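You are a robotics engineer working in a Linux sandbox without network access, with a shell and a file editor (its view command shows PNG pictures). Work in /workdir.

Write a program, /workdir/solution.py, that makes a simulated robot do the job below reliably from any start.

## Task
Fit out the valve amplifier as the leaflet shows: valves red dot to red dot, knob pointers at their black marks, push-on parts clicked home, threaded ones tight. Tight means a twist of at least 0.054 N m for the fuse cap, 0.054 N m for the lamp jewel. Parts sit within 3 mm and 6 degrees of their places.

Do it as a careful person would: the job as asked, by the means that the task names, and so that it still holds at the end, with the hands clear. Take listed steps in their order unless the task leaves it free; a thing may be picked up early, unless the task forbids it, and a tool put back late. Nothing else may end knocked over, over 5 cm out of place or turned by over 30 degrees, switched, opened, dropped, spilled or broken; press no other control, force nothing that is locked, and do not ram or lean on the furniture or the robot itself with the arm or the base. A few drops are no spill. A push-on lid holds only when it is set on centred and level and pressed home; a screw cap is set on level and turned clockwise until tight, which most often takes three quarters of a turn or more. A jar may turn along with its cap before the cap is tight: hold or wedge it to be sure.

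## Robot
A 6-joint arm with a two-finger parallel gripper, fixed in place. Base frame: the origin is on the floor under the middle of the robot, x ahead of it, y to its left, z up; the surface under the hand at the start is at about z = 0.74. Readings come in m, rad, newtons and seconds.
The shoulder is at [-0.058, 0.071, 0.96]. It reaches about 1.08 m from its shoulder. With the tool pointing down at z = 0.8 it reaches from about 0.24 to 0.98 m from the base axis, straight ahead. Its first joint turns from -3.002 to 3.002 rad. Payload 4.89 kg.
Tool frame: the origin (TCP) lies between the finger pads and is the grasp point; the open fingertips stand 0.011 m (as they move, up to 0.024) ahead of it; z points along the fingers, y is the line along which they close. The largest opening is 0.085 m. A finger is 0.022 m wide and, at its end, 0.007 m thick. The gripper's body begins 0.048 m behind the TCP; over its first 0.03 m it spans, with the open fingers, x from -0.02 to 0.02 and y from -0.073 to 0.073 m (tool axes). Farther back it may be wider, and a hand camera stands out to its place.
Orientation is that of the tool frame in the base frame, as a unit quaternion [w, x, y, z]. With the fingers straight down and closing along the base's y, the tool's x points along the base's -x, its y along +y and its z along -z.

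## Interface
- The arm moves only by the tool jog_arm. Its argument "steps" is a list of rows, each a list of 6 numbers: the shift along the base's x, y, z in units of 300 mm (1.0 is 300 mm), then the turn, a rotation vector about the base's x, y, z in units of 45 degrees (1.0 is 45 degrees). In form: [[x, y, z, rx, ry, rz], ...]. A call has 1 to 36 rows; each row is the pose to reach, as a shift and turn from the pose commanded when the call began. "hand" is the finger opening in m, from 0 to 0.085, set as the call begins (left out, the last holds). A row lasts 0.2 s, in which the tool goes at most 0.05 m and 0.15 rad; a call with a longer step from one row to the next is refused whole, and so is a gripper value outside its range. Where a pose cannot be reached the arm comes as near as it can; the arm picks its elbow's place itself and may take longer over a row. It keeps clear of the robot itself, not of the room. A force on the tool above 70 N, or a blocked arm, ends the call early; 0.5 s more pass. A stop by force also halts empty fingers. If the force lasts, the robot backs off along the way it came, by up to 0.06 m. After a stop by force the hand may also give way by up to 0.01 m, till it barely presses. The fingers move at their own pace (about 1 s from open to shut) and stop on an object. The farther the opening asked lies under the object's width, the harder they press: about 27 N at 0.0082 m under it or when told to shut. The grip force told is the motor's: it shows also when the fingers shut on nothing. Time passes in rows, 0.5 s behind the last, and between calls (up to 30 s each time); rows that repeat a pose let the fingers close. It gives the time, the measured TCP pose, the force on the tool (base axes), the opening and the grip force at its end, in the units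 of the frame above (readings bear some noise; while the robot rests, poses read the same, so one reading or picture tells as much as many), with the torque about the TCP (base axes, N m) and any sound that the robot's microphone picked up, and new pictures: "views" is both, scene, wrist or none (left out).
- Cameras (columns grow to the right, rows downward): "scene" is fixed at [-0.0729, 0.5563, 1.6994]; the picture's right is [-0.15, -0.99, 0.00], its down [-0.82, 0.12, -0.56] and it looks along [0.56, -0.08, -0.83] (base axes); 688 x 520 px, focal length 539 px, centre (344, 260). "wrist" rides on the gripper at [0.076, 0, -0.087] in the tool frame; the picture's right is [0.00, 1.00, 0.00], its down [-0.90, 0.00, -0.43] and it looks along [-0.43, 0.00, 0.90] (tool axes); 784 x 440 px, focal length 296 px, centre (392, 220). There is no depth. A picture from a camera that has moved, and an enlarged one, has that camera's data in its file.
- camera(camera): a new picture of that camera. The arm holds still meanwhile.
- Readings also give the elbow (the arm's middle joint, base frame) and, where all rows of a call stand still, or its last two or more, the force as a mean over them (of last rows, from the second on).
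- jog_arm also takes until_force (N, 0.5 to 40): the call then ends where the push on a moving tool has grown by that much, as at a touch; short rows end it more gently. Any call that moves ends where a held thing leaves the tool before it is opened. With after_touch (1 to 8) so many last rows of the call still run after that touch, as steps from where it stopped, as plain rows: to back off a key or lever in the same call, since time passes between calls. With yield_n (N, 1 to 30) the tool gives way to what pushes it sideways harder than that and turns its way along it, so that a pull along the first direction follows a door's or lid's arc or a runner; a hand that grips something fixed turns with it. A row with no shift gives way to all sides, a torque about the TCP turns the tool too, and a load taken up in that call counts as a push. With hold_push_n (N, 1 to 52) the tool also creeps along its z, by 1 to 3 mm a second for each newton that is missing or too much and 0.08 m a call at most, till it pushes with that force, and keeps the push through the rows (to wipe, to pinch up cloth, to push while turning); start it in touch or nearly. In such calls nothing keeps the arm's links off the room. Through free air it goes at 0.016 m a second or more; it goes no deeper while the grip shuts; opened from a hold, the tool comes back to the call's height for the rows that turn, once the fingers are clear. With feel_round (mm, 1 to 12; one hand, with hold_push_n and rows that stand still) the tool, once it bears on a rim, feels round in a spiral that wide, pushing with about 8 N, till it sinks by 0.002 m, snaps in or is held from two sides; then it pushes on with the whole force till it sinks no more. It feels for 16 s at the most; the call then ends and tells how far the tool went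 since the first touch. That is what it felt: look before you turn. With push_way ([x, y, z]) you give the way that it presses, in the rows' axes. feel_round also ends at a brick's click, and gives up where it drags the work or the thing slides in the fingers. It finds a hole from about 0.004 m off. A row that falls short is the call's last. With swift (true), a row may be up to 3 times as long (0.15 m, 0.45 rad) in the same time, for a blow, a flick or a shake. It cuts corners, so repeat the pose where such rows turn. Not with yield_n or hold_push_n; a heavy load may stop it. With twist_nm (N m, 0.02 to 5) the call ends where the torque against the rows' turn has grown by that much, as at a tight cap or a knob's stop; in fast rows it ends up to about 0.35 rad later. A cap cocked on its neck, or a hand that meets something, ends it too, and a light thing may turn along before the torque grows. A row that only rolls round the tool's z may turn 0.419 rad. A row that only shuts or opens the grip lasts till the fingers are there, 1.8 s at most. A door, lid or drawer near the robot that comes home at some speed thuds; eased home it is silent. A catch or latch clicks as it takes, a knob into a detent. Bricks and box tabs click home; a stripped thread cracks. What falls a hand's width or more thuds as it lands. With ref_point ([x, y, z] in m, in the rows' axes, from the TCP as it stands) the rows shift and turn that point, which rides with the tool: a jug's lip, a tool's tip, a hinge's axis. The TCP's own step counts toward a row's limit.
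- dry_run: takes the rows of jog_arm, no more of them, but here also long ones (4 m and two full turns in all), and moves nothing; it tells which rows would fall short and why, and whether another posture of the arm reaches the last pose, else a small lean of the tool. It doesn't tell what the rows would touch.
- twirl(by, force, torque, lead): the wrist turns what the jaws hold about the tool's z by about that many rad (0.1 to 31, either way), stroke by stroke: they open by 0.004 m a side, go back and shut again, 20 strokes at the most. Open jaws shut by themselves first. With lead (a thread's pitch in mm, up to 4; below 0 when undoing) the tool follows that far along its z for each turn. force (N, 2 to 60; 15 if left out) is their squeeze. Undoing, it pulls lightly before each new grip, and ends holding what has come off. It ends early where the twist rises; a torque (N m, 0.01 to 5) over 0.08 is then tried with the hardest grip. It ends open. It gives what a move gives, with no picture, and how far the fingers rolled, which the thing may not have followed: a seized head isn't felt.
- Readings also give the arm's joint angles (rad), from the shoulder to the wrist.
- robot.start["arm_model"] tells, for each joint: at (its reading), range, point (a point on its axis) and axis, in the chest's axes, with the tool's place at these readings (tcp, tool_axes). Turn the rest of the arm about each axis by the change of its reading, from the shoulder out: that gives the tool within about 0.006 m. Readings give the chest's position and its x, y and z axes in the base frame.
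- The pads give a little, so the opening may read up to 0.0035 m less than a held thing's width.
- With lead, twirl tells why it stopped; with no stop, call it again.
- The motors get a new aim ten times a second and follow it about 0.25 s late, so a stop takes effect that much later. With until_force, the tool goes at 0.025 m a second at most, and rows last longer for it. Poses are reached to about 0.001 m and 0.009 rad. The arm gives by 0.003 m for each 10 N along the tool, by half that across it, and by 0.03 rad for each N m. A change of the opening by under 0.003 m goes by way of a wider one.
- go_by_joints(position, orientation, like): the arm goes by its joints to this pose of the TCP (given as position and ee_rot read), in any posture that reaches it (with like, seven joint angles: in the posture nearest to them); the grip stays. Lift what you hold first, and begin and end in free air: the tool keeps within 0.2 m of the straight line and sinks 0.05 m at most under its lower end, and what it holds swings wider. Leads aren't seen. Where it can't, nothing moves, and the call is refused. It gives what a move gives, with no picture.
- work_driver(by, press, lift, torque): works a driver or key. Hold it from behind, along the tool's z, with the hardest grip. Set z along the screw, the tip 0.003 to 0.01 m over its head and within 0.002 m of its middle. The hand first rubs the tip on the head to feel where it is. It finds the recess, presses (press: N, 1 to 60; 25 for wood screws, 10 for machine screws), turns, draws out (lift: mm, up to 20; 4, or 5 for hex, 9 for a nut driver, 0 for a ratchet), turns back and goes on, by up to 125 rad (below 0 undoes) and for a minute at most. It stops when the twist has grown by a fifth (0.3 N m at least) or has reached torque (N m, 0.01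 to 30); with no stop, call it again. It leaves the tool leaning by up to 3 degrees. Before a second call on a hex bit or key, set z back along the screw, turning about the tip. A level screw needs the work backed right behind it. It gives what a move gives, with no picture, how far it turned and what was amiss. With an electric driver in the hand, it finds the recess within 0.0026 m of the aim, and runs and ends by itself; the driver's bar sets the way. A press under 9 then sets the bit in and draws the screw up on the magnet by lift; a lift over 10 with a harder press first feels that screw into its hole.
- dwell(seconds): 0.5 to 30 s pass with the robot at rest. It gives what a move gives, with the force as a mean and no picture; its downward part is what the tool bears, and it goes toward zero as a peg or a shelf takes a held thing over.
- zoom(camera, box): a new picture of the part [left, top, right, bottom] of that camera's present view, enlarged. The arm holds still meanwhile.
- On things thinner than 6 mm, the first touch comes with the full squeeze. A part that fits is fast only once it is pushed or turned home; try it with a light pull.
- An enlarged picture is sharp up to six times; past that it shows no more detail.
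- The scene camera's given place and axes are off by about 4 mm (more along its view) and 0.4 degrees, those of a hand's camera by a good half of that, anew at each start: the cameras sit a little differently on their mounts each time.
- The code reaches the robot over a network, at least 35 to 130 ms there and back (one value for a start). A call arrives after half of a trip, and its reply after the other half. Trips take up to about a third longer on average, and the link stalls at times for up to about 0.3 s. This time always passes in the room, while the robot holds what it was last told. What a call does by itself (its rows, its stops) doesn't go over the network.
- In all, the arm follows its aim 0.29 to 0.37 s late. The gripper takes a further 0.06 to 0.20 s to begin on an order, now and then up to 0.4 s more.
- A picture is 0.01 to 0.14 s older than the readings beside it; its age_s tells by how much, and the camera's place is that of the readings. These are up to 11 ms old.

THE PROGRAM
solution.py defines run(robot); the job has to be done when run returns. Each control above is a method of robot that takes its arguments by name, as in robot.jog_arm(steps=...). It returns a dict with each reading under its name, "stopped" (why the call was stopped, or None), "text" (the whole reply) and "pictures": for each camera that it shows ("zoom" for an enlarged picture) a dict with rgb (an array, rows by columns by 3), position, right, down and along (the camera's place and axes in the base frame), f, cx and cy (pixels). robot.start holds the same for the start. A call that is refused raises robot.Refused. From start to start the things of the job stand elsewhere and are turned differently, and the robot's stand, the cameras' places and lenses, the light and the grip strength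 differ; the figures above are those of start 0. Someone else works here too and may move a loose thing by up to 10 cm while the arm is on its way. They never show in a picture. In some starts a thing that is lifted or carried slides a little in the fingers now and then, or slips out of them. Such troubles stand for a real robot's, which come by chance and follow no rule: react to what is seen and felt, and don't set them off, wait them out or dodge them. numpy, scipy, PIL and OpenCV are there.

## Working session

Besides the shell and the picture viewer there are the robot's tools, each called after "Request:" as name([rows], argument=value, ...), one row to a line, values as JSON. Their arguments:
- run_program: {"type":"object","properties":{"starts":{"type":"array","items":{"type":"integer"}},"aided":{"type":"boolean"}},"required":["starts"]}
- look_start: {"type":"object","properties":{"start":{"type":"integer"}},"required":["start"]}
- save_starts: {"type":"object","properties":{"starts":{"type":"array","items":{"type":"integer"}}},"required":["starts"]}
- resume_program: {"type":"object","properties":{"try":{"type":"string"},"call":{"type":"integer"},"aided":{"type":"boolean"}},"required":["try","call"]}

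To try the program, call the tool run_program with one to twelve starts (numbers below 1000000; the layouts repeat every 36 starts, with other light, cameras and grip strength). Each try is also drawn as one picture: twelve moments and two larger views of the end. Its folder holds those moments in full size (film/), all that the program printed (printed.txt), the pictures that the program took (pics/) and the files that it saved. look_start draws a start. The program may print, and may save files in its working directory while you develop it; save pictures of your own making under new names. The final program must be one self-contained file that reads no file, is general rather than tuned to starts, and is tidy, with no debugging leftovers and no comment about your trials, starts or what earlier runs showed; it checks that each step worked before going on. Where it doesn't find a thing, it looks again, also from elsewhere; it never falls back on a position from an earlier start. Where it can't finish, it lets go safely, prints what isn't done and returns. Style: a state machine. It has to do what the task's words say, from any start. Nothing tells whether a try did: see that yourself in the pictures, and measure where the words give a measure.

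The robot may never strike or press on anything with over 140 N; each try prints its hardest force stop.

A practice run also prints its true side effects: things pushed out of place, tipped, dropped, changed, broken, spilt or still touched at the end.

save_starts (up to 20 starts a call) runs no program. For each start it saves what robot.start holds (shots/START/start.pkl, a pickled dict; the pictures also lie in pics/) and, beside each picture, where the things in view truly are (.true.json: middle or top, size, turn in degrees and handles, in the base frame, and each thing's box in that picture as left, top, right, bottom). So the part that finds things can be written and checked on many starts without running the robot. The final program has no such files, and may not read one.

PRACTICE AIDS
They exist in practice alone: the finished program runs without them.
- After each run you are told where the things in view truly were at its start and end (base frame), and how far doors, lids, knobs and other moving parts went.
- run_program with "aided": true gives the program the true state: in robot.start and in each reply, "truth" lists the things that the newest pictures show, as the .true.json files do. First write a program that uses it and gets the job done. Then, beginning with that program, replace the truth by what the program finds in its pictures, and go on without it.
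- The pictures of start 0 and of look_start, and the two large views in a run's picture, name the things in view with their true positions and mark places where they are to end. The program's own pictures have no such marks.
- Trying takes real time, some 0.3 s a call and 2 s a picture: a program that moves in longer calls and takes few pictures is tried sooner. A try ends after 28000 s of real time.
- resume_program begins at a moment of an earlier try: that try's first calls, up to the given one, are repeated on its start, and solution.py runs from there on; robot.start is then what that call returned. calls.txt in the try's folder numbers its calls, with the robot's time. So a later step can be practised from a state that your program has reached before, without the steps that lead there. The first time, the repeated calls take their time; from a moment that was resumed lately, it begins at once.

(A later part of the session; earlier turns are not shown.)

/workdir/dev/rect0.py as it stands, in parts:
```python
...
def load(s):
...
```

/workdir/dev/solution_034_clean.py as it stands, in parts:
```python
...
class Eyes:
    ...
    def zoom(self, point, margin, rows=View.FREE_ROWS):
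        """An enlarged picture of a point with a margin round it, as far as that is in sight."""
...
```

Request:
run_program(starts=[776,812,763,769,791,767,759,757,788,765,778,790])

```text
start 776: the program ran to its end; ended at 1453 s after 653 calls; force stops 0; side effects: none; picture: runs/034_start776/film.png
truly, at the start (base frame, m): amplifier chassis middle [0.272, -0.375, 0.805], turned -113.0 degrees; glass fuse middle [0.544, -0.273, 0.76], turned -135.0 degrees; small valve middle [0.489, -0.137, 0.766], turned 93.0 degrees; valve shield middle [0.573, -0.103, 0.769], turned 99.0 degrees; small valve middle [0.477, -0.206, 0.779], turned -175.0 degrees; valve shield middle [0.49, -0.022, 0.769], turned 82.0 degrees; small valve middle [0.542, -0.197, 0.766], turned -76.0 degrees; valve shield middle [0.401, -0.102, 0.769], turned -67.0 degrees; output valve middle [0.182, -0.7, 0.788], turned -158.0 degrees; output valve middle [0.231, -0.738, 0.788], turned -83.0 degrees; rectifier valve middle [-0.008, -0.561, 0.756], turned -137.0 degrees; pointer knob middle [-0.008, -0.685, 0.748], turned 27.0 degrees; pointer knob middle [0.071, -0.76, 0.748], turned -176.0 degrees; pointer knob middle [-0.035, -0.63, 0.748], turned -63.0 degrees; fuse cap middle [0.456, -0.632, 0.751], turned 164.0 degrees; leaflet middle [0.677, -0.391, 0.873], turned -140.0 degrees
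truly, at the end (base frame, m): amplifier chassis middle [0.272, -0.375, 0.805], turned -113.0 degrees; small valve middle [0.306, -0.275, 0.826], turned -113.0 degrees; valve shield middle [0.284, -0.326, 0.831], turned 6.0 degrees; small valve middle [0.327, -0.224, 0.826], turned -111.0 degrees; valve shield middle [0.306, -0.275, 0.831], turned -90.0 degrees; small valve middle [0.284, -0.326, 0.827], turned -112.0 degrees; valve shield middle [0.327, -0.224, 0.831], turned -39.0 degrees; output valve middle [0.257, -0.39, 0.841], turned -113.0 degrees; output valve middle [0.232, -0.45, 0.841], turned -113.0 degrees; rectifier valve middle [0.206, -0.51, 0.85], turned -112.0 degrees; pointer knob middle [0.241, -0.278, 0.809], turned -113.0 degrees; pointer knob middle [0.22, -0.329, 0.809], turned -113.0 degrees; pointer knob middle [0.263, -0.228, 0.809], turned -113.0 degrees; fuse cap middle [0.18, -0.417, 0.823], turned 86.0 degrees; lamp jewel middle [0.151, -0.487, 0.812], turned -132.0 degrees; valve holder middle [0.491, -0.22, 0.753], turned -135.0 degrees
Trouble: the rectifier valve is not where it was seen
Trouble: the rectifier valve is not where it was seen

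start 812: the program ran to its end; ended at 1214 s after 534 calls; force stops 0; side effects: none; picture: runs/034_start812/film.png
truly, at the start (base frame, m): amplifier chassis middle [0.272, -0.375, 0.805], turned -113.0 degrees; small valve middle [0.489, -0.137, 0.766], turned 93.0 degrees; valve shield middle [0.573, -0.103, 0.769], turned 99.0 degrees; small valve middle [0.477, -0.206, 0.779], turned -175.0 degrees; valve shield middle [0.49, -0.022, 0.769], turned 82.0 degrees; small valve middle [0.542, -0.196, 0.766], turned -76.0 degrees; valve shield middle [0.401, -0.102, 0.769], turned -67.0 degrees; output valve middle [0.182, -0.7, 0.788], turned -158.0 degrees; output valve middle [0.231, -0.738, 0.788], turned -83.0 degrees; rectifier valve middle [-0.008, -0.561, 0.756], turned -137.0 degrees; pointer knob middle [-0.008, -0.685, 0.748], turned 27.0 degrees; pointer knob middle [0.072, -0.76, 0.748], turned -176.0 degrees; pointer knob middle [-0.034, -0.63, 0.748], turned -63.0 degrees; fuse cap middle [0.456, -0.631, 0.751], turned 164.0 degrees; valve holder middle [0.491, -0.22, 0.753], turned -135.0 degrees; leaflet middle [0.677, -0.391, 0.873], turned -140.0 degrees
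truly, at the end (base frame, m): amplifier chassis middle [0.272, -0.375, 0.805], turned -113.0 degrees; small valve middle [0.305, -0.275, 0.826], turned -113.0 degrees; valve shield middle [0.284, -0.326, 0.831], turned -5.0 degrees; small valve middle [0.327, -0.224, 0.826], turned -113.0 degrees; valve shield middle [0.306, -0.275, 0.831], turned -90.0 degrees; small valve middle [0.284, -0.326, 0.826], turned -113.0 degrees; valve shield middle [0.327, -0.224, 0.831], turned -40.0 degrees; output valve middle [0.257, -0.39, 0.841], turned -112.0 degrees; output valve middle [0.231, -0.45, 0.841], turned -113.0 degrees; rectifier valve middle [0.206, -0.51, 0.85], turned -115.0 degrees; pointer knob middle [0.241, -0.278, 0.809], turned -113.0 degrees; pointer knob middle [0.22, -0.329, 0.809], turned -113.0 degrees; pointer knob middle [0.263, -0.228, 0.809], turned -113.0 degrees; fuse cap middle [0.18, -0.417, 0.823], turned 101.0 degrees; lamp jewel middle [0.151, -0.486, 0.812], turned -3.0 degrees; valve holder middle [0.492, -0.221, 0.753], turned -135.0 degrees

start 763: the program ran to its end; ended at 1163 s after 497 calls; force stops 0; side effects: none; picture: runs/034_start763/film.png
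truly, at the start (base frame, m): amplifier chassis middle [0.844, -0.048, 0.805], turned 169.0 degrees; small valve middle [0.677, 0.206, 0.766], turned 164.0 degrees; valve shield middle [0.653, 0.403, 0.769], turned -13.0 degrees; small valve middle [0.703, 0.356, 0.766], turned 48.0 degrees; valve shield middle [0.544, 0.296, 0.769], turned 131.0 degrees; small valve middle [0.741, 0.227, 0.75], turned -11.0 degrees; valve shield middle [0.773, 0.396, 0.769], turned 27.0 degrees; output valve middle [0.726, -0.25, 0.788], turned -123.0 degrees; output valve middle [0.79, -0.302, 0.782], turned -162.0 degrees; rectifier valve middle [0.557, -0.286, 0.756], turned -100.0 degrees; pointer knob middle [0.685, -0.337, 0.748], turned -99.0 degrees; pointer knob middle [0.769, -0.363, 0.748], turned 178.0 degrees; pointer knob middle [0.689, -0.417, 0.748], turned -132.0 degrees; fuse cap middle [0.542, -0.197, 0.751], turned -179.0 degrees; lamp jewel middle [0.549, -0.38, 0.749], turned -107.0 degrees; valve holder middle [0.726, -0.25, 0.753], turned -93.0 degrees
truly, at the end (base frame, m): amplifier chassis middle [0.844, -0.048, 0.805], turned 169.0 degrees; small valve middle [1.003, -0.07, 0.826], turned 167.0 degrees; valve shield middle [0.895, -0.049, 0.831], turned 156.0 degrees; small valve middle [0.949, -0.059, 0.826], turned 169.0 degrees; valve shield middle [0.949, -0.06, 0.831], turned 1.0 degrees; small valve middle [0.895, -0.049, 0.826], turned 169.0 degrees; valve shield middle [1.003, -0.07, 0.831], turned -134.0 degrees; output valve middle [0.826, -0.036, 0.841], turned 170.0 degrees; output valve middle [0.763, -0.023, 0.841], turned 166.0 degrees; rectifier valve middle [0.699, -0.011, 0.85], turned 166.0 degrees; pointer knob middle [0.933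, 0.002, 0.809], turned 169.0 degrees; pointer knob middle [0.987, -0.008, 0.809], turned 169.0 degrees; pointer knob middle [0.879, 0.013, 0.809], turned 169.0 degrees; fuse cap middle [0.784, 0.034, 0.823], turned 80.0 degrees; lamp jewel middle [0.71, 0.048, 0.812], turned 172.0 degrees; valve holder middle [0.726, -0.25, 0.753], turned -93.0 degrees

start 769: the program ran to its end; ended at 1154 s after 497 calls; force stops 0; side effects: none; picture: runs/034_start769/film.png
truly, at the start (base frame, m): amplifier chassis middle [0.251, 0.75, 0.805], turned -103.0 degrees; small valve middle [-0.049, 0.539, 0.766], turned -92.0 degrees; valve shield middle [0.049, 0.53, 0.769], turned 93.0 degrees; small valve middle [-0.15, 0.574, 0.766], turned 172.0 degrees; valve shield middle [0.033, 0.582, 0.769], turned 164.0 degrees; small valve middle [-0.017, 0.717, 0.766], turned -161.0 degrees; valve shield middle [0.029, 0.663, 0.769], turned 28.0 degrees; output valve middle [0.449, 0.665, 0.788], turned -30.0 degrees; output valve middle [0.449, 0.727, 0.788], turned 45.0 degrees; rectifier valve middle [0.451, 0.533, 0.756], turned -102.0 degrees; pointer knob middle [0.541, 0.564, 0.748], turned 175.0 degrees; pointer knob middle [0.611, 0.809, 0.748], turned 132.0 degrees; pointer knob middle [0.456, 0.871, 0.748], turned 58.0 degrees; fuse cap middle [0.542, 0.621, 0.751], turned -169.0 degrees; lamp jewel middle [0.521, 0.475, 0.749], turned -3.0 degrees; valve holder middle [0.449, 0.665, 0.753], turned 0.0 degrees
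truly, at the end (base frame, m): amplifier chassis middle [0.251, 0.75, 0.805], turned -104.0 degrees; small valve middle [0.268, 0.854, 0.826], turned -105.0 degrees; valve shield middle [0.255, 0.8, 0.831], turned 109.0 degrees; small valve middle [0.255, 0.801, 0.826], turned -104.0 degrees; valve shield middle [0.268, 0.854, 0.831], turned 71.0 degrees; small valve middle [0.28, 0.907, 0.826], turned -104.0 degrees; valve shield middle [0.281, 0.907, 0.831], turned 76.0 degrees; output valve middle [0.223, 0.669, 0.841], turned -103.0 degrees; output valve middle [0.239, 0.732, 0.841], turned -104.0 degrees; rectifier valve middle [0.208, 0.606, 0.85], turned -104.0 degrees; pointer knob middle [0.192, 0.787, 0.809], turned -104.0 degrees; pointer knob middle [0.205, 0.84, 0.809], turned -104.0 degrees; pointer knob middle [0.218, 0.894, 0.809], turned -103.0 degrees; fuse cap middle [0.167, 0.693, 0.823], turned -52.0 degrees; lamp jewel middle [0.15, 0.62, 0.812], turned -26.0 degrees; valve holder middle [0.449, 0.665, 0.753], turned 0.0 degrees

start 791: the program ran to its end; ended at 1105 s after 497 calls; force stops 0; side effects: none; picture: runs/034_start791/film.png
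truly, at the start (base frame, m): amplifier chassis middle [0.513, -0.359, 0.805], turned -131.0 degrees; small valve middle [0.632, -0.041, 0.766], turned -40.0 degrees; valve shield middle [0.559, -0.067, 0.769], turned -67.0 degrees; small valve middle [0.693, -0.158, 0.779], turned -176.0 degrees; valve shield middle [0.777, 0.004, 0.769], turned -120.0 degrees; small valve middle [0.767, -0.141, 0.766], turned 95.0 degrees; valve shield middle [0.724, -0.077, 0.769], turned -172.0 degrees; output valve middle [0.33, -0.54, 0.788], turned -165.0 degrees; output valve middle [0.525, -0.719, 0.782], turned -14.0 degrees; rectifier valve middle [0.186, -0.488, 0.756], turned 27.0 degrees; pointer knob middle [0.196, -0.599, 0.748], turned -90.0 degrees; pointer knob middle [0.276, -0.753, 0.748], turned 73.0 degrees; pointer knob middle [0.263, -0.68, 0.748], turned -115.0 degrees; fuse cap middle [0.343, -0.295, 0.751], turned -25.0 degrees; lamp jewel middle [0.276, -0.612, 0.749], turned -54.0 degrees; valve holder middle [0.33, -0.54, 0.753], turned -135.0 degrees
truly, at the end (base frame, m): amplifier chassis middle [0.513, -0.359, 0.805], turned -131.0 degrees; small valve middle [0.539, -0.316, 0.826], turned -132.0 degrees; valve shield middle [0.611, -0.233, 0.831], turned -168.0 degrees; small valve middle [0.611, -0.233, 0.826], turned -131.0 degrees; valve shield middle [0.539, -0.316, 0.831], turned 143.0 degrees; small valve middle [0.575, -0.274, 0.826], turned -132.0 degrees; valve shield middle [0.575, -0.274, 0.831], turned 157.0 degrees; output valve middle [0.493, -0.369, 0.841], turned -131.0 degrees; output valve middle [0.451, -0.418, 0.841], turned -130.0 degrees; rectifier valve middle [0.408, -0.467, 0.85], turned -132.0 degrees; pointer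 knob middle [0.549, -0.216, 0.809], turned -131.0 degrees; pointer knob middle [0.477, -0.299, 0.809], turned -131.0 degrees; pointer knob middle [0.513, -0.258, 0.809], turned -131.0 degrees; fuse cap middle [0.412, -0.371, 0.823], turned -76.0 degrees; lamp jewel middle [0.363, -0.428, 0.812], turned -125.0 degrees; leaflet middle [0.875, -0.36, 0.873], turned -138.0 degrees

start 767: the program ran to its end; ended at 1141 s after 508 calls; force stops 0; side effects: none; picture: runs/034_start767/film.png
truly, at the start (base frame, m): amplifier chassis middle [0.444, -0.413, 0.805], turned -140.0 degrees; small valve middle [0.575, -0.172, 0.779], turned -106.0 degrees; valve shield middle [0.676, -0.061, 0.769], turned -27.0 degrees; small valve middle [0.612, -0.204, 0.779], turned -171.0 degrees; valve shield middle [0.727, -0.163, 0.769], turned -8.0 degrees; small valve middle [0.711, -0.285, 0.766], turned -174.0 degrees; valve shield middle [0.764, -0.045, 0.769], turned 24.0 degrees; output valve middle [0.274, -0.645, 0.788], turned -172.0 degrees; output valve middle [0.312, -0.694, 0.788], turned -97.0 degrees; rectifier valve middle [0.097, -0.573, 0.756], turned -151.0 degrees; pointer knob middle [0.148, -0.792, 0.748], turned -52.0 degrees; pointer knob middle [0.15, -0.682, 0.748], turned -149.0 degrees; pointer knob middle [0.251, -0.75, 0.748], turned 68.0 degrees; fuse cap middle [0.32, -0.28, 0.751], turned -91.0 degrees; lamp jewel middle [0.41, -0.662, 0.749], turned -103.0 degrees; valve holder middle [0.274, -0.645, 0.753], turned -142.0 degrees
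truly, at the end (base frame, m): amplifier chassis middle [0.444, -0.414, 0.805], turned -140.0 degrees; small valve middle [0.519, -0.339, 0.826], turned -139.0 degrees; valve shield middle [0.519, -0.339, 0.831], turned -35.0 degrees; small valve middle [0.561, -0.304, 0.826], turned -139.0 degrees; valve shield middle [0.561, -0.304, 0.831], turned -107.0 degrees; small valve middle [0.477, -0.375, 0.826], turned -138.0 degrees; valve shield middle [0.477, -0.375, 0.831], turned 74.0 degrees; output valve middle [0.424, -0.42, 0.841], turned -140.0 degrees; output valve middle [0.374, -0.462, 0.841], turned -140.0 degrees; rectifier valve middle [0.325, -0.505, 0.85], turned -139.0 degrees; pointer knob middle [0.418, -0.349, 0.809], turned -140.0 degrees; pointer knob middle [0.46, -0.313, 0.809], turned -140.0 degrees; pointer knob middle [0.502, -0.278, 0.809], turned -140.0 degrees; fuse cap middle [0.343, -0.41, 0.823], turned 180.0 degrees; lamp jewel middle [0.286, -0.459, 0.812], turned -122.0 degrees; valve holder middle [0.628, -0.218, 0.753], turned -131.0 degrees

start 759: the program ran to its end; ended at 1058 s after 486 calls; force stops 0; side effects: none; picture: runs/034_start759/film.png
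truly, at the start (base frame, m): amplifier chassis middle [0.396, -0.52, 0.805], turned -138.0 degrees; small valve middle [0.377, -0.343, 0.766], turned 28.0 degrees; valve shield middle [0.309, -0.374, 0.769], turned -39.0 degrees; small valve middle [0.528, -0.313, 0.766], turned 29.0 degrees; valve shield middle [0.468, -0.197, 0.769], turned 159.0 degrees; small valve middle [0.62, -0.318, 0.779], turned -80.0 degrees; valve shield middle [0.621, -0.153, 0.769], turned 145.0 degrees; output valve middle [0.188, -0.682, 0.788], turned -165.0 degrees; output valve middle [0.368, -0.808, 0.782], turned 133.0 degrees; rectifier valve middle [0.05, -0.663, 0.756], turned 45.0 degrees; pointer knob middle [0.006, -0.691, 0.748], turned -99.0 degrees; pointer knob middle [0.219, -0.798, 0.748], turned -148.0 degrees; pointer knob middle [0.057, -0.743, 0.748], turned -120.0 degrees; fuse cap middle [0.141, -0.716, 0.751], turned -30.0 degrees; lamp jewel middle [0.075, -0.804, 0.749], turned 100.0 degrees; valve holder middle [0.6, -0.296, 0.753], turned -140.0 degrees
truly, at the end (base frame, m): amplifier chassis middle [0.396, -0.52, 0.805], turned -138.0 degrees; small valve middle [0.468, -0.443, 0.826], turned -138.0 degrees; valve shield middle [0.509, -0.406, 0.831], turned 113.0 degrees; small valve middle [0.509, -0.406, 0.826], turned -138.0 degrees; valve shield middle [0.468, -0.443, 0.831], turned 151.0 degrees; small valve middle [0.427, -0.48, 0.826], turned -137.0 degrees; valve shield middle [0.428, -0.481, 0.831], turned 28.0 degrees; output valve middle [0.376, -0.528, 0.841], turned -138.0 degrees; output valve middle [0.328, -0.572, 0.841], turned -138.0 degrees; rectifier valve middle [0.28, -0.615, 0.85], turned -137.0 degrees; pointer knob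 middle [0.368, -0.457, 0.809], turned -137.0 degrees; pointer knob middle [0.449, -0.382, 0.809], turned -138.0 degrees; pointer knob middle [0.408, -0.419, 0.809], turned -138.0 degrees; fuse cap middle [0.295, -0.521, 0.823], turned -128.0 degrees; lamp jewel middle [0.24, -0.571, 0.812], turned 81.0 degrees; valve holder middle [0.188, -0.682, 0.753], turned -135.0 degrees

start 757: the program ran to its end; ended at 1240 s after 576 calls; force stops 0; side effects: none; picture: runs/034_start757/film.png
truly, at the start (base frame, m): amplifier chassis middle [0.608, -0.467, 0.805], turned -138.0 degrees; small valve middle [0.705, -0.121, 0.766], turned -8.0 degrees; valve shield middle [0.891, -0.138, 0.769], turned -4.0 degrees; small valve middle [0.829, -0.155, 0.766], turned -163.0 degrees; valve shield middle [0.638, -0.205, 0.769], turned 14.0 degrees; small valve middle [0.836, -0.205, 0.766], turned 38.0 degrees; valve shield middle [0.758, -0.079, 0.769], turned -116.0 degrees; output valve middle [0.475, -0.728, 0.782], turned -169.0 degrees; rectifier valve middle [0.331, -0.495, 0.756], turned -75.0 degrees; pointer knob middle [0.213, -0.653, 0.748], turned 26.0 degrees; pointer knob middle [0.31, -0.663, 0.748], turned -17.0 degrees; fuse cap middle [0.551, -0.257, 0.751], turned 43.0 degrees; lamp jewel middle [0.454, -0.359, 0.749], turned 19.0 degrees; valve holder middle [0.808, -0.273, 0.753], turned -128.0 degrees
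truly, at the end (base frame, m): amplifier chassis middle [0.608, -0.466, 0.805], turned -138.0 degrees; small valve middle [0.68, -0.39, 0.826], turned -139.0 degrees; valve shield middle [0.639, -0.427, 0.831], turned -82.0 degrees; small valve middle [0.64, -0.427, 0.826], turned -137.0 degrees; valve shield middle [0.721, -0.354, 0.831], turned -64.0 degrees; small valve middle [0.721, -0.353, 0.826], turned -138.0 degrees; valve shield middle [0.68, -0.39, 0.831], turned 166.0 degrees; output valve middle [0.587, -0.474, 0.841], turned -138.0 degrees; output valve middle [0.539, -0.517, 0.841], turned -138.0 degrees; rectifier valve middle [0.491, -0.561, 0.85], turned -138.0 degrees; pointer knob middle [0.621, -0.366, 0.809], turned -138.0 degrees; pointer knob middle [0.662, -0.329, 0.809], turned -138.0 degrees; pointer knob middle [0.58, -0.403, 0.809], turned -138.0 degrees; fuse cap middle [0.506, -0.466, 0.823], turned 15.0 degrees; lamp jewel middle [0.45, -0.516, 0.812], turned -12.0 degrees; valve holder middle [0.808, -0.273, 0.753], turned -128.0 degrees
Trouble: the pointer knob is not between the fingers

start 788: the program ran to its end; ended at 1347 s after 596 calls; force stops 0; side effects: none; picture: runs/034_start788/film.png
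truly, at the start (base frame, m): amplifier chassis middle [0.72, 0.023, 0.805], turned -75.0 degrees; glass fuse middle [0.793, 0.37, 0.76], turned -66.0 degrees; small valve middle [0.576, 0.28, 0.766], turned -25.0 degrees; valve shield middle [0.537, 0.143, 0.769], turned 120.0 degrees; small valve middle [0.706, 0.331, 0.779], turned -106.0 degrees; valve shield middle [0.678, 0.479, 0.769], turned 93.0 degrees; small valve middle [0.752, 0.352, 0.779], turned -6.0 degrees; valve shield middle [0.605, 0.507, 0.769], turned -54.0 degrees; output valve middle [0.724, -0.24, 0.788], turned -119.0 degrees; output valve middle [0.76, -0.324, 0.782], turned -60.0 degrees; rectifier valve middle [0.628, -0.322, 0.756], turned 22.0 degrees; pointer knob middle [0.685, -0.469, 0.748], turned 95.0 degrees; pointer knob middle [0.77, -0.401, 0.748], turned -118.0 degrees; pointer knob middle [0.931, -0.344, 0.748], turned -15.0 degrees; fuse cap middle [0.54, -0.206, 0.751], turned 15.0 degrees; lamp jewel middle [0.527, 0.007, 0.749], turned -19.0 degrees
truly, at the end (base frame, m): amplifier chassis middle [0.72, 0.023, 0.805], turned -75.0 degrees; small valve middle [0.671, 0.176, 0.826], turned -76.0 degrees; valve shield middle [0.671, 0.176, 0.831], turned 45.0 degrees; small valve middle [0.685, 0.122, 0.826], turned -74.0 degrees; valve shield middle [0.685, 0.122, 0.831], turned 138.0 degrees; small valve middle [0.7, 0.069, 0.826], turned -76.0 degrees; valve shield middle [0.699, 0.069, 0.831], turned -59.0 degrees; output valve middle [0.717, 0.002, 0.841], turned -75.0 degrees; output valve middle [0.734, -0.061, 0.841], turned -75.0 degrees; rectifier valve middle [0.751, -0.124, 0.85], turned -75.0 degrees; pointer knob middle [0.651, 0.027, 0.809], turned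 -75.0 degrees; pointer knob middle [0.622, 0.134, 0.809], turned -75.0 degrees; pointer knob middle [0.636, 0.08, 0.809], turned -75.0 degrees; fuse cap middle [0.674, -0.067, 0.823], turned 50.0 degrees; lamp jewel middle [0.693, -0.139, 0.812], turned -8.0 degrees; leaflet middle [0.984, 0.316, 0.873], turned -90.0 degrees
Trouble: the pointer knob is not between the fingers

start 765: the program ran to its end; ended at 1924 s after 841 calls; force stops 0; side effects: none; picture: runs/034_start765/film.png
truly, at the start (base frame, m): amplifier chassis middle [0.634, 0.386, 0.805], turned 118.0 degrees; small valve middle [0.377, 0.561, 0.766], turned -48.0 degrees; valve shield middle [0.319, 0.525, 0.769], turned -29.0 degrees; small valve middle [0.393, 0.675, 0.766], turned 73.0 degrees; valve shield middle [0.251, 0.603, 0.769], turned 28.0 degrees; small valve middle [0.455, 0.669, 0.766], turned 41.0 degrees; valve shield middle [0.412, 0.737, 0.769], turned 37.0 degrees; output valve middle [0.813, 0.179, 0.788], turned -78.0 degrees; output valve middle [0.938, 0.296, 0.782], turned -3.0 degrees; rectifier valve middle [0.767, 0.138, 0.797], turned -33.0 degrees; pointer knob middle [0.945, 0.216, 0.748], turned -50.0 degrees; pointer knob middle [0.857, 0.082, 0.748], turned 19.0 degrees; pointer knob middle [0.989, 0.395, 0.748], turned -44.0 degrees; fuse cap middle [1.007, 0.14, 0.751], turned 68.0 degrees; lamp jewel middle [0.96, 0.167, 0.749], turned 29.0 degrees; valve holder middle [0.473, 0.609, 0.753], turned -45.0 degrees
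truly, at the end (base frame, m): amplifier chassis middle [0.634, 0.386, 0.805], turned 118.0 degrees; glass fuse middle [0.526, 0.662, 0.76], turned -45.0 degrees; valve shield middle [0.715, 0.248, 0.831], turned -180.0 degrees; small valve middle [0.664, 0.345, 0.826], turned 116.0 degrees; valve shield middle [0.69, 0.297, 0.831], turned -85.0 degrees; valve shield middle [0.194, 0.778, 0.754], turned 78.0 degrees; output valve middle [0.813, 0.179, 0.788], turned -78.0 degrees; output valve middle [0.938, 0.296, 0.782], turned -3.0 degrees; rectifier valve middle [0.767, 0.138, 0.797], turned -33.0 degrees; pointer knob middle [0.945, 0.216, 0.748], turned -50.0 degrees; pointer knob middle [0.857, 0.082, 0.748], turned 19.0 degrees; pointer knob middle [0.989, 0.395, 0.748], turned -44.0 degrees; fuse cap middle [1.007, 0.14, 0.751], turned 68.0 degrees; lamp jewel middle [0.96, 0.167, 0.749], turned 29.0 degrees; valve holder middle [0.473, 0.609, 0.753], turned -45.0 degrees; leaflet middle [0.649, 0.813, 0.873], turned -45.0 degrees
Trouble: the valve shield could not be carried
Trouble: the valve shield could not be carried
Trouble: no valve shield was found
Trouble: no valve shield was found
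Trouble: no valve shield was found
Trouble: no valve shield was found
Trouble: no valve shield was found
Not done: valve shield
Not done: output valve
Not done: output valve
Not done: rectifier valve
Not done: glass fuse
Not done: fuse cap
Not done: lamp jewel
Not done: pointer knob
Not done: pointer knob
Not done: pointer knob

start 778: the program ran to its end; ended at 1481 s after 760 calls; force stops 0; side effects: none; picture: runs/034_start778/film.png
truly, at the start (base frame, m): amplifier chassis middle [0.836, -0.26, 0.805], turned 2.0 degrees; glass fuse middle [0.744, 0.031, 0.76], turned -84.0 degrees; small valve middle [0.581, 0.173, 0.766], turned -12.0 degrees; valve shield middle [0.548, 0.222, 0.769], turned 15.0 degrees; small valve middle [0.649, 0.02, 0.779], turned -124.0 degrees; valve shield middle [0.651, 0.127, 0.769], turned -167.0 degrees; small valve middle [0.728, 0.149, 0.766], turned -20.0 degrees; valve shield middle [0.81, 0.066, 0.769], turned -124.0 degrees; output valve middle [0.798, -0.426, 0.788], turned -133.0 degrees; output valve middle [0.858, -0.44, 0.788], turned -58.0 degrees; rectifier valve middle [0.738, -0.412, 0.797], turned -88.0 degrees; pointer knob middle [0.558, -0.615, 0.748], turned -39.0 degrees; pointer knob middle [0.716, -0.533, 0.748], turned -113.0 degrees; pointer knob middle [0.782, -0.536, 0.748], turned 25.0 degrees; fuse cap middle [0.618, -0.61, 0.751], turned -86.0 degrees; lamp jewel middle [0.659, -0.418, 0.749], turned -24.0 degrees
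truly, at the end (base frame, m): amplifier chassis middle [0.836, -0.26, 0.805], turned 2.0 degrees; small valve middle [0.786, -0.27, 0.826], turned 2.0 degrees; valve shield middle [0.786, -0.27, 0.831], turned 26.0 degrees; small valve middle [0.676, -0.273, 0.826], turned 2.0 degrees; valve shield middle [0.731, -0.272, 0.831], turned 138.0 degrees; small valve middle [0.731, -0.272, 0.826], turned 2.0 degrees; valve shield middle [0.676, -0.273, 0.831], turned -93.0 degrees; output valve middle [0.856, -0.268, 0.841], turned 2.0 degrees; output valve middle [0.921, -0.266, 0.841], turned 1.0 degrees; rectifier valve middle [0.986, -0.263, 0.85], turned 2.0 degrees; pointer knob middle [0.816, -0.327, 0.809], turned 2.0 degrees; pointer knob middle [0.706, -0.33, 0.809], turned 2.0 degrees; pointer knob middle [0.761, -0.329, 0.809], turned 2.0 degrees; fuse cap middle [0.913, -0.326, 0.823], turned -174.0 degrees; lamp jewel middle [0.988, -0.323, 0.812], turned 23.0 degrees; valve holder middle [0.798, -0.426, 0.753], turned -103.0 degrees
Trouble: the lamp jewel is no longer in its place

start 790: the program ran to its end; ended at 1198 s after 585 calls; force stops 0; side effects: none; picture: runs/034_start790/film.png
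truly, at the start (base frame, m): amplifier chassis middle [0.875, -0.142, 0.805], turned -11.0 degrees; small valve middle [0.596, 0.169, 0.766], turned 170.0 degrees; valve shield middle [0.674, 0.382, 0.769], turned -178.0 degrees; small valve middle [0.728, 0.25, 0.766], turned -111.0 degrees; valve shield middle [0.667, 0.255, 0.769], turned -9.0 degrees; small valve middle [0.774, 0.285, 0.766], turned 150.0 degrees; valve shield middle [0.696, 0.319, 0.769], turned 152.0 degrees; output valve middle [0.748, -0.335, 0.788], turned -118.0 degrees; output valve middle [0.81, -0.333, 0.788], turned -43.0 degrees; rectifier valve middle [0.588, -0.262, 0.756], turned -101.0 degrees; pointer knob middle [0.692, -0.434, 0.748], turned -140.0 degrees; pointer knob middle [0.569, -0.406, 0.748], turned 94.0 degrees; pointer knob middle [0.817, -0.418, 0.748], turned -1.0 degrees; fuse cap middle [0.526, -0.285, 0.751], turned 116.0 degrees; lamp jewel middle [0.614, -0.06, 0.749], turned 82.0 degrees; valve holder middle [0.612, 0.109, 0.753], turned -87.0 degrees
truly, at the end (base frame, m): amplifier chassis middle [0.875, -0.142, 0.805], turned -11.0 degrees; small valve middle [0.717, -0.118, 0.826], turned -13.0 degrees; valve shield middle [0.824, -0.14, 0.831], turned -69.0 degrees; small valve middle [0.77, -0.129, 0.826], turned -10.0 degrees; valve shield middle [0.717, -0.119, 0.831], turned -21.0 degrees; small valve middle [0.824, -0.14, 0.826], turned -11.0 degrees; valve shield middle [0.771, -0.129, 0.831], turned 170.0 degrees; output valve middle [0.957, -0.166, 0.841], turned -11.0 degrees; output valve middle [0.893, -0.154, 0.841], turned -11.0 degrees; rectifier valve middle [1.021, -0.179, 0.85], turned -11.0 degrees; pointer knob middle [0.787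, -0.192, 0.809], turned -12.0 degrees; pointer knob middle [0.841, -0.202, 0.809], turned -12.0 degrees; pointer knob middle [0.733, -0.181, 0.809], turned -11.0 degrees; fuse cap middle [0.935, -0.223, 0.823], turned -180.0 degrees; lamp jewel middle [1.009, -0.238, 0.812], turned 101.0 degrees; leaflet middle [0.973, 0.221, 0.873], turned -88.0 degrees
```

```bash
cd /workdir
cp -r dev/src dev/src_034; grep DROP runs/033_start4/log.txt | sed -n '1p;5p;8p' | cut -c1-420; grep DROP runs/033_start2/log.txt | tail -1 | cut -c1-420; python3 - <<'E'
import cv2,numpy as np,glob,json
def pics(s): return sorted(glob.glob(f'/workdir/runs/034_start{s}/pics/*zoom.png'),key=lambda f:int(f.split('/')[-1].split('_')[0]))
out=[]
for f in pics(776):
    m=json.load(open(f[:-4]+'.json')); n=int(f.split('/')[-1].split('_')[0])
    p=m.get('position') or m.get('pos')
    if n>280 and p[2]<1.075 and len(out)<30: out.append(f)
ims=[]
for f in out:
    im=cv2.resize(cv2.imread(f),(250,220)); cv2.putText(im,f.split('/')[-1][:3],(3,15),0,0.5,(0,255,255)); ims.append(im)
cv2.imwrite('/workdir/view/a.png',np.vstack([np.hstack(ims[i:i+6]) for i in range(0,30,6)]))
E
```

```text
DROP pointer knob 0.0827 [0.5162, 0.196, 0.74] {'name': 'pointer knob', 'centre': [0.532, 0.112, 0.748], 'size': [0.022, 0.03, 0.015], 'yaw': 125.0, 'tilt': 114, 'foot_top_z': [0.735, 0.761]}
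DROP valve shield 0.1068 [0.6362, -0.124, 0.74] {'name': 'valve shield', 'centre': [0.678, -0.056, 0.754], 'size': [0.029, 0.029, 0.058], 'yaw': 178.0, 'tilt': 90, 'foot_top_z': [0.737, 0.771]}
DROP fuse cap 0.0945 [0.7162, -0.144, 0.74] {'name': 'fuse cap', 'centre': [0.756, -0.062, 0.749], 'size': [0.018, 0.018, 0.022], 'yaw': -115.0, 'tilt': 88, 'foot_top_z': [0.738, 0.76]}
DROP lamp jewel 0.0826 [0.588, -0.2741, 0.74] {'name': 'lamp jewel', 'centre': [0.609, -0.313, 0.748], 'size': [0.02, 0.02, 0.017], 'yaw': 104.0, 'tilt': 138, 'foot_top_z': [0.733, 0.763]}
```

View /workdir/view/a.png

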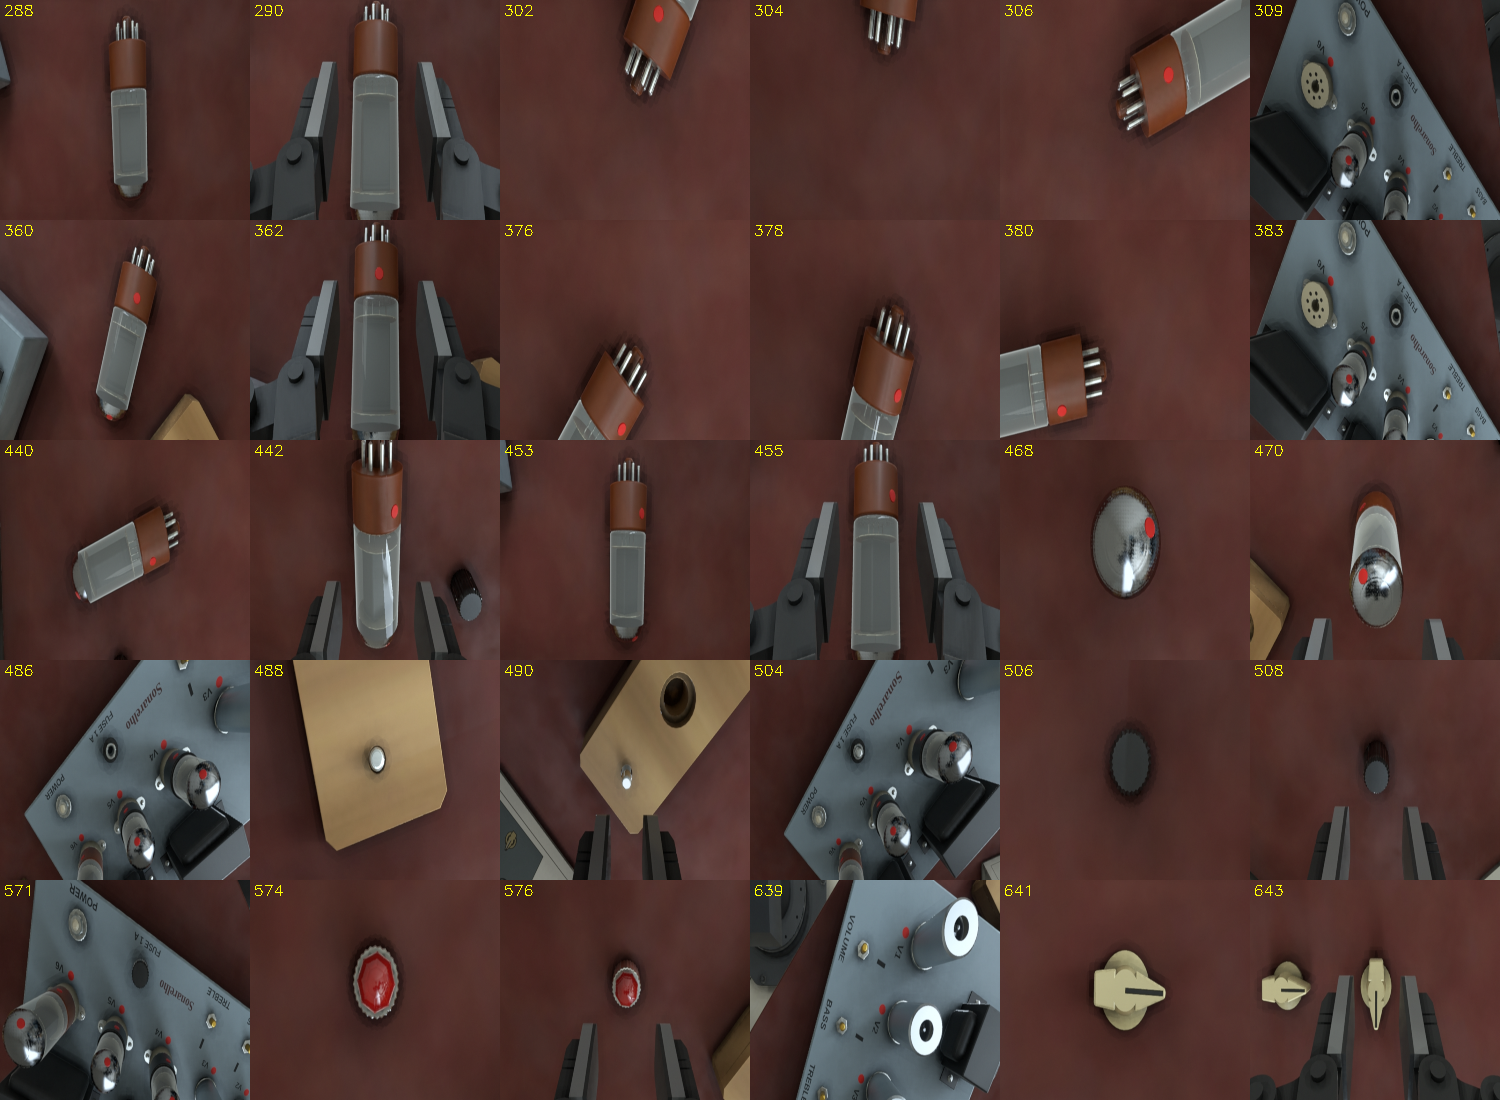

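```bash
cd /workdir; cmp solution.py dev/solution_034_clean.py && echo same; ls; ls dev dev/src; wc -l dev/src/*; ls runs 2>/dev/null | tail -20; nproc
```

```text
same
__pycache__
dev
pics
runs
shots
solution.py
start0
view
dev:
ana.py
ana2.py
base0.py
build.sh
calib0.pkl
calib0.py
circ0.py
clean.py
dry_sets.pkl
exp1.py
exp2.py
exp3.py
expA.py
expB.py
expC.py
expD.py
expE.py
expF.py
expG.py
expH.py
expH0.py
fake.py
hand0.py
known.py
layout.py
lib.py
load.py
log.txt
look_test.py
mont.py
old_solution_014.py
overview.py
plan_test.py
plot.py
rec.py
rect0.py
solution_027.py
solution_030_clean.py
solution_034_clean.py
src
src_034
src_ctx3
src_ctx4
src_ctx5
src_ctx6
sub.py
t_157.py
t_236.py
t_cap.py
t_col.py
t_dry.py
t_dry2.py
t_dry3.py
t_dry4.py
t_dry5.py
t_dry6.py
t_dry7.py
t_easel.py
t_find.py
t_find2.py
t_find3.py
t_held.py
t_hover.py
t_lab.py
t_ly.py
t_ly2.py
t_mean.py
t_meas.py
t_over.py
t_prof.py
t_sheet.py
t_sheet2.py
t_stage.py
t_surv.py
t_sys.py
t_wb.py
table0.py
table1.py
table2.py
tables.pkl

dev/src:
00_head.py
10_geometry.py
20_world.py
30_plan.py
40_arm.py
50_view.py
55_find.py
60_measure.py
70_eyes.py
80_job.py
   68 dev/src/00_head.py
  150 dev/src/10_geometry.py
  131 dev/src/20_world.py
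  272 dev/src/30_plan.py
  116 dev/src/40_arm.py
  191 dev/src/50_view.py
  237 dev/src/55_find.py
  127 dev/src/60_measure.py
  166 dev/src/70_eyes.py
  316 dev/src/80_job.py
 1774 total
030_start753
031_start740
032_start740
033_start10
033_start2
033_start24
033_start26
033_start4
034_start757
034_start759
034_start763
034_start765
034_start767
034_start769
034_start776
034_start778
034_start788
034_start790
034_start791
034_start812
2
```

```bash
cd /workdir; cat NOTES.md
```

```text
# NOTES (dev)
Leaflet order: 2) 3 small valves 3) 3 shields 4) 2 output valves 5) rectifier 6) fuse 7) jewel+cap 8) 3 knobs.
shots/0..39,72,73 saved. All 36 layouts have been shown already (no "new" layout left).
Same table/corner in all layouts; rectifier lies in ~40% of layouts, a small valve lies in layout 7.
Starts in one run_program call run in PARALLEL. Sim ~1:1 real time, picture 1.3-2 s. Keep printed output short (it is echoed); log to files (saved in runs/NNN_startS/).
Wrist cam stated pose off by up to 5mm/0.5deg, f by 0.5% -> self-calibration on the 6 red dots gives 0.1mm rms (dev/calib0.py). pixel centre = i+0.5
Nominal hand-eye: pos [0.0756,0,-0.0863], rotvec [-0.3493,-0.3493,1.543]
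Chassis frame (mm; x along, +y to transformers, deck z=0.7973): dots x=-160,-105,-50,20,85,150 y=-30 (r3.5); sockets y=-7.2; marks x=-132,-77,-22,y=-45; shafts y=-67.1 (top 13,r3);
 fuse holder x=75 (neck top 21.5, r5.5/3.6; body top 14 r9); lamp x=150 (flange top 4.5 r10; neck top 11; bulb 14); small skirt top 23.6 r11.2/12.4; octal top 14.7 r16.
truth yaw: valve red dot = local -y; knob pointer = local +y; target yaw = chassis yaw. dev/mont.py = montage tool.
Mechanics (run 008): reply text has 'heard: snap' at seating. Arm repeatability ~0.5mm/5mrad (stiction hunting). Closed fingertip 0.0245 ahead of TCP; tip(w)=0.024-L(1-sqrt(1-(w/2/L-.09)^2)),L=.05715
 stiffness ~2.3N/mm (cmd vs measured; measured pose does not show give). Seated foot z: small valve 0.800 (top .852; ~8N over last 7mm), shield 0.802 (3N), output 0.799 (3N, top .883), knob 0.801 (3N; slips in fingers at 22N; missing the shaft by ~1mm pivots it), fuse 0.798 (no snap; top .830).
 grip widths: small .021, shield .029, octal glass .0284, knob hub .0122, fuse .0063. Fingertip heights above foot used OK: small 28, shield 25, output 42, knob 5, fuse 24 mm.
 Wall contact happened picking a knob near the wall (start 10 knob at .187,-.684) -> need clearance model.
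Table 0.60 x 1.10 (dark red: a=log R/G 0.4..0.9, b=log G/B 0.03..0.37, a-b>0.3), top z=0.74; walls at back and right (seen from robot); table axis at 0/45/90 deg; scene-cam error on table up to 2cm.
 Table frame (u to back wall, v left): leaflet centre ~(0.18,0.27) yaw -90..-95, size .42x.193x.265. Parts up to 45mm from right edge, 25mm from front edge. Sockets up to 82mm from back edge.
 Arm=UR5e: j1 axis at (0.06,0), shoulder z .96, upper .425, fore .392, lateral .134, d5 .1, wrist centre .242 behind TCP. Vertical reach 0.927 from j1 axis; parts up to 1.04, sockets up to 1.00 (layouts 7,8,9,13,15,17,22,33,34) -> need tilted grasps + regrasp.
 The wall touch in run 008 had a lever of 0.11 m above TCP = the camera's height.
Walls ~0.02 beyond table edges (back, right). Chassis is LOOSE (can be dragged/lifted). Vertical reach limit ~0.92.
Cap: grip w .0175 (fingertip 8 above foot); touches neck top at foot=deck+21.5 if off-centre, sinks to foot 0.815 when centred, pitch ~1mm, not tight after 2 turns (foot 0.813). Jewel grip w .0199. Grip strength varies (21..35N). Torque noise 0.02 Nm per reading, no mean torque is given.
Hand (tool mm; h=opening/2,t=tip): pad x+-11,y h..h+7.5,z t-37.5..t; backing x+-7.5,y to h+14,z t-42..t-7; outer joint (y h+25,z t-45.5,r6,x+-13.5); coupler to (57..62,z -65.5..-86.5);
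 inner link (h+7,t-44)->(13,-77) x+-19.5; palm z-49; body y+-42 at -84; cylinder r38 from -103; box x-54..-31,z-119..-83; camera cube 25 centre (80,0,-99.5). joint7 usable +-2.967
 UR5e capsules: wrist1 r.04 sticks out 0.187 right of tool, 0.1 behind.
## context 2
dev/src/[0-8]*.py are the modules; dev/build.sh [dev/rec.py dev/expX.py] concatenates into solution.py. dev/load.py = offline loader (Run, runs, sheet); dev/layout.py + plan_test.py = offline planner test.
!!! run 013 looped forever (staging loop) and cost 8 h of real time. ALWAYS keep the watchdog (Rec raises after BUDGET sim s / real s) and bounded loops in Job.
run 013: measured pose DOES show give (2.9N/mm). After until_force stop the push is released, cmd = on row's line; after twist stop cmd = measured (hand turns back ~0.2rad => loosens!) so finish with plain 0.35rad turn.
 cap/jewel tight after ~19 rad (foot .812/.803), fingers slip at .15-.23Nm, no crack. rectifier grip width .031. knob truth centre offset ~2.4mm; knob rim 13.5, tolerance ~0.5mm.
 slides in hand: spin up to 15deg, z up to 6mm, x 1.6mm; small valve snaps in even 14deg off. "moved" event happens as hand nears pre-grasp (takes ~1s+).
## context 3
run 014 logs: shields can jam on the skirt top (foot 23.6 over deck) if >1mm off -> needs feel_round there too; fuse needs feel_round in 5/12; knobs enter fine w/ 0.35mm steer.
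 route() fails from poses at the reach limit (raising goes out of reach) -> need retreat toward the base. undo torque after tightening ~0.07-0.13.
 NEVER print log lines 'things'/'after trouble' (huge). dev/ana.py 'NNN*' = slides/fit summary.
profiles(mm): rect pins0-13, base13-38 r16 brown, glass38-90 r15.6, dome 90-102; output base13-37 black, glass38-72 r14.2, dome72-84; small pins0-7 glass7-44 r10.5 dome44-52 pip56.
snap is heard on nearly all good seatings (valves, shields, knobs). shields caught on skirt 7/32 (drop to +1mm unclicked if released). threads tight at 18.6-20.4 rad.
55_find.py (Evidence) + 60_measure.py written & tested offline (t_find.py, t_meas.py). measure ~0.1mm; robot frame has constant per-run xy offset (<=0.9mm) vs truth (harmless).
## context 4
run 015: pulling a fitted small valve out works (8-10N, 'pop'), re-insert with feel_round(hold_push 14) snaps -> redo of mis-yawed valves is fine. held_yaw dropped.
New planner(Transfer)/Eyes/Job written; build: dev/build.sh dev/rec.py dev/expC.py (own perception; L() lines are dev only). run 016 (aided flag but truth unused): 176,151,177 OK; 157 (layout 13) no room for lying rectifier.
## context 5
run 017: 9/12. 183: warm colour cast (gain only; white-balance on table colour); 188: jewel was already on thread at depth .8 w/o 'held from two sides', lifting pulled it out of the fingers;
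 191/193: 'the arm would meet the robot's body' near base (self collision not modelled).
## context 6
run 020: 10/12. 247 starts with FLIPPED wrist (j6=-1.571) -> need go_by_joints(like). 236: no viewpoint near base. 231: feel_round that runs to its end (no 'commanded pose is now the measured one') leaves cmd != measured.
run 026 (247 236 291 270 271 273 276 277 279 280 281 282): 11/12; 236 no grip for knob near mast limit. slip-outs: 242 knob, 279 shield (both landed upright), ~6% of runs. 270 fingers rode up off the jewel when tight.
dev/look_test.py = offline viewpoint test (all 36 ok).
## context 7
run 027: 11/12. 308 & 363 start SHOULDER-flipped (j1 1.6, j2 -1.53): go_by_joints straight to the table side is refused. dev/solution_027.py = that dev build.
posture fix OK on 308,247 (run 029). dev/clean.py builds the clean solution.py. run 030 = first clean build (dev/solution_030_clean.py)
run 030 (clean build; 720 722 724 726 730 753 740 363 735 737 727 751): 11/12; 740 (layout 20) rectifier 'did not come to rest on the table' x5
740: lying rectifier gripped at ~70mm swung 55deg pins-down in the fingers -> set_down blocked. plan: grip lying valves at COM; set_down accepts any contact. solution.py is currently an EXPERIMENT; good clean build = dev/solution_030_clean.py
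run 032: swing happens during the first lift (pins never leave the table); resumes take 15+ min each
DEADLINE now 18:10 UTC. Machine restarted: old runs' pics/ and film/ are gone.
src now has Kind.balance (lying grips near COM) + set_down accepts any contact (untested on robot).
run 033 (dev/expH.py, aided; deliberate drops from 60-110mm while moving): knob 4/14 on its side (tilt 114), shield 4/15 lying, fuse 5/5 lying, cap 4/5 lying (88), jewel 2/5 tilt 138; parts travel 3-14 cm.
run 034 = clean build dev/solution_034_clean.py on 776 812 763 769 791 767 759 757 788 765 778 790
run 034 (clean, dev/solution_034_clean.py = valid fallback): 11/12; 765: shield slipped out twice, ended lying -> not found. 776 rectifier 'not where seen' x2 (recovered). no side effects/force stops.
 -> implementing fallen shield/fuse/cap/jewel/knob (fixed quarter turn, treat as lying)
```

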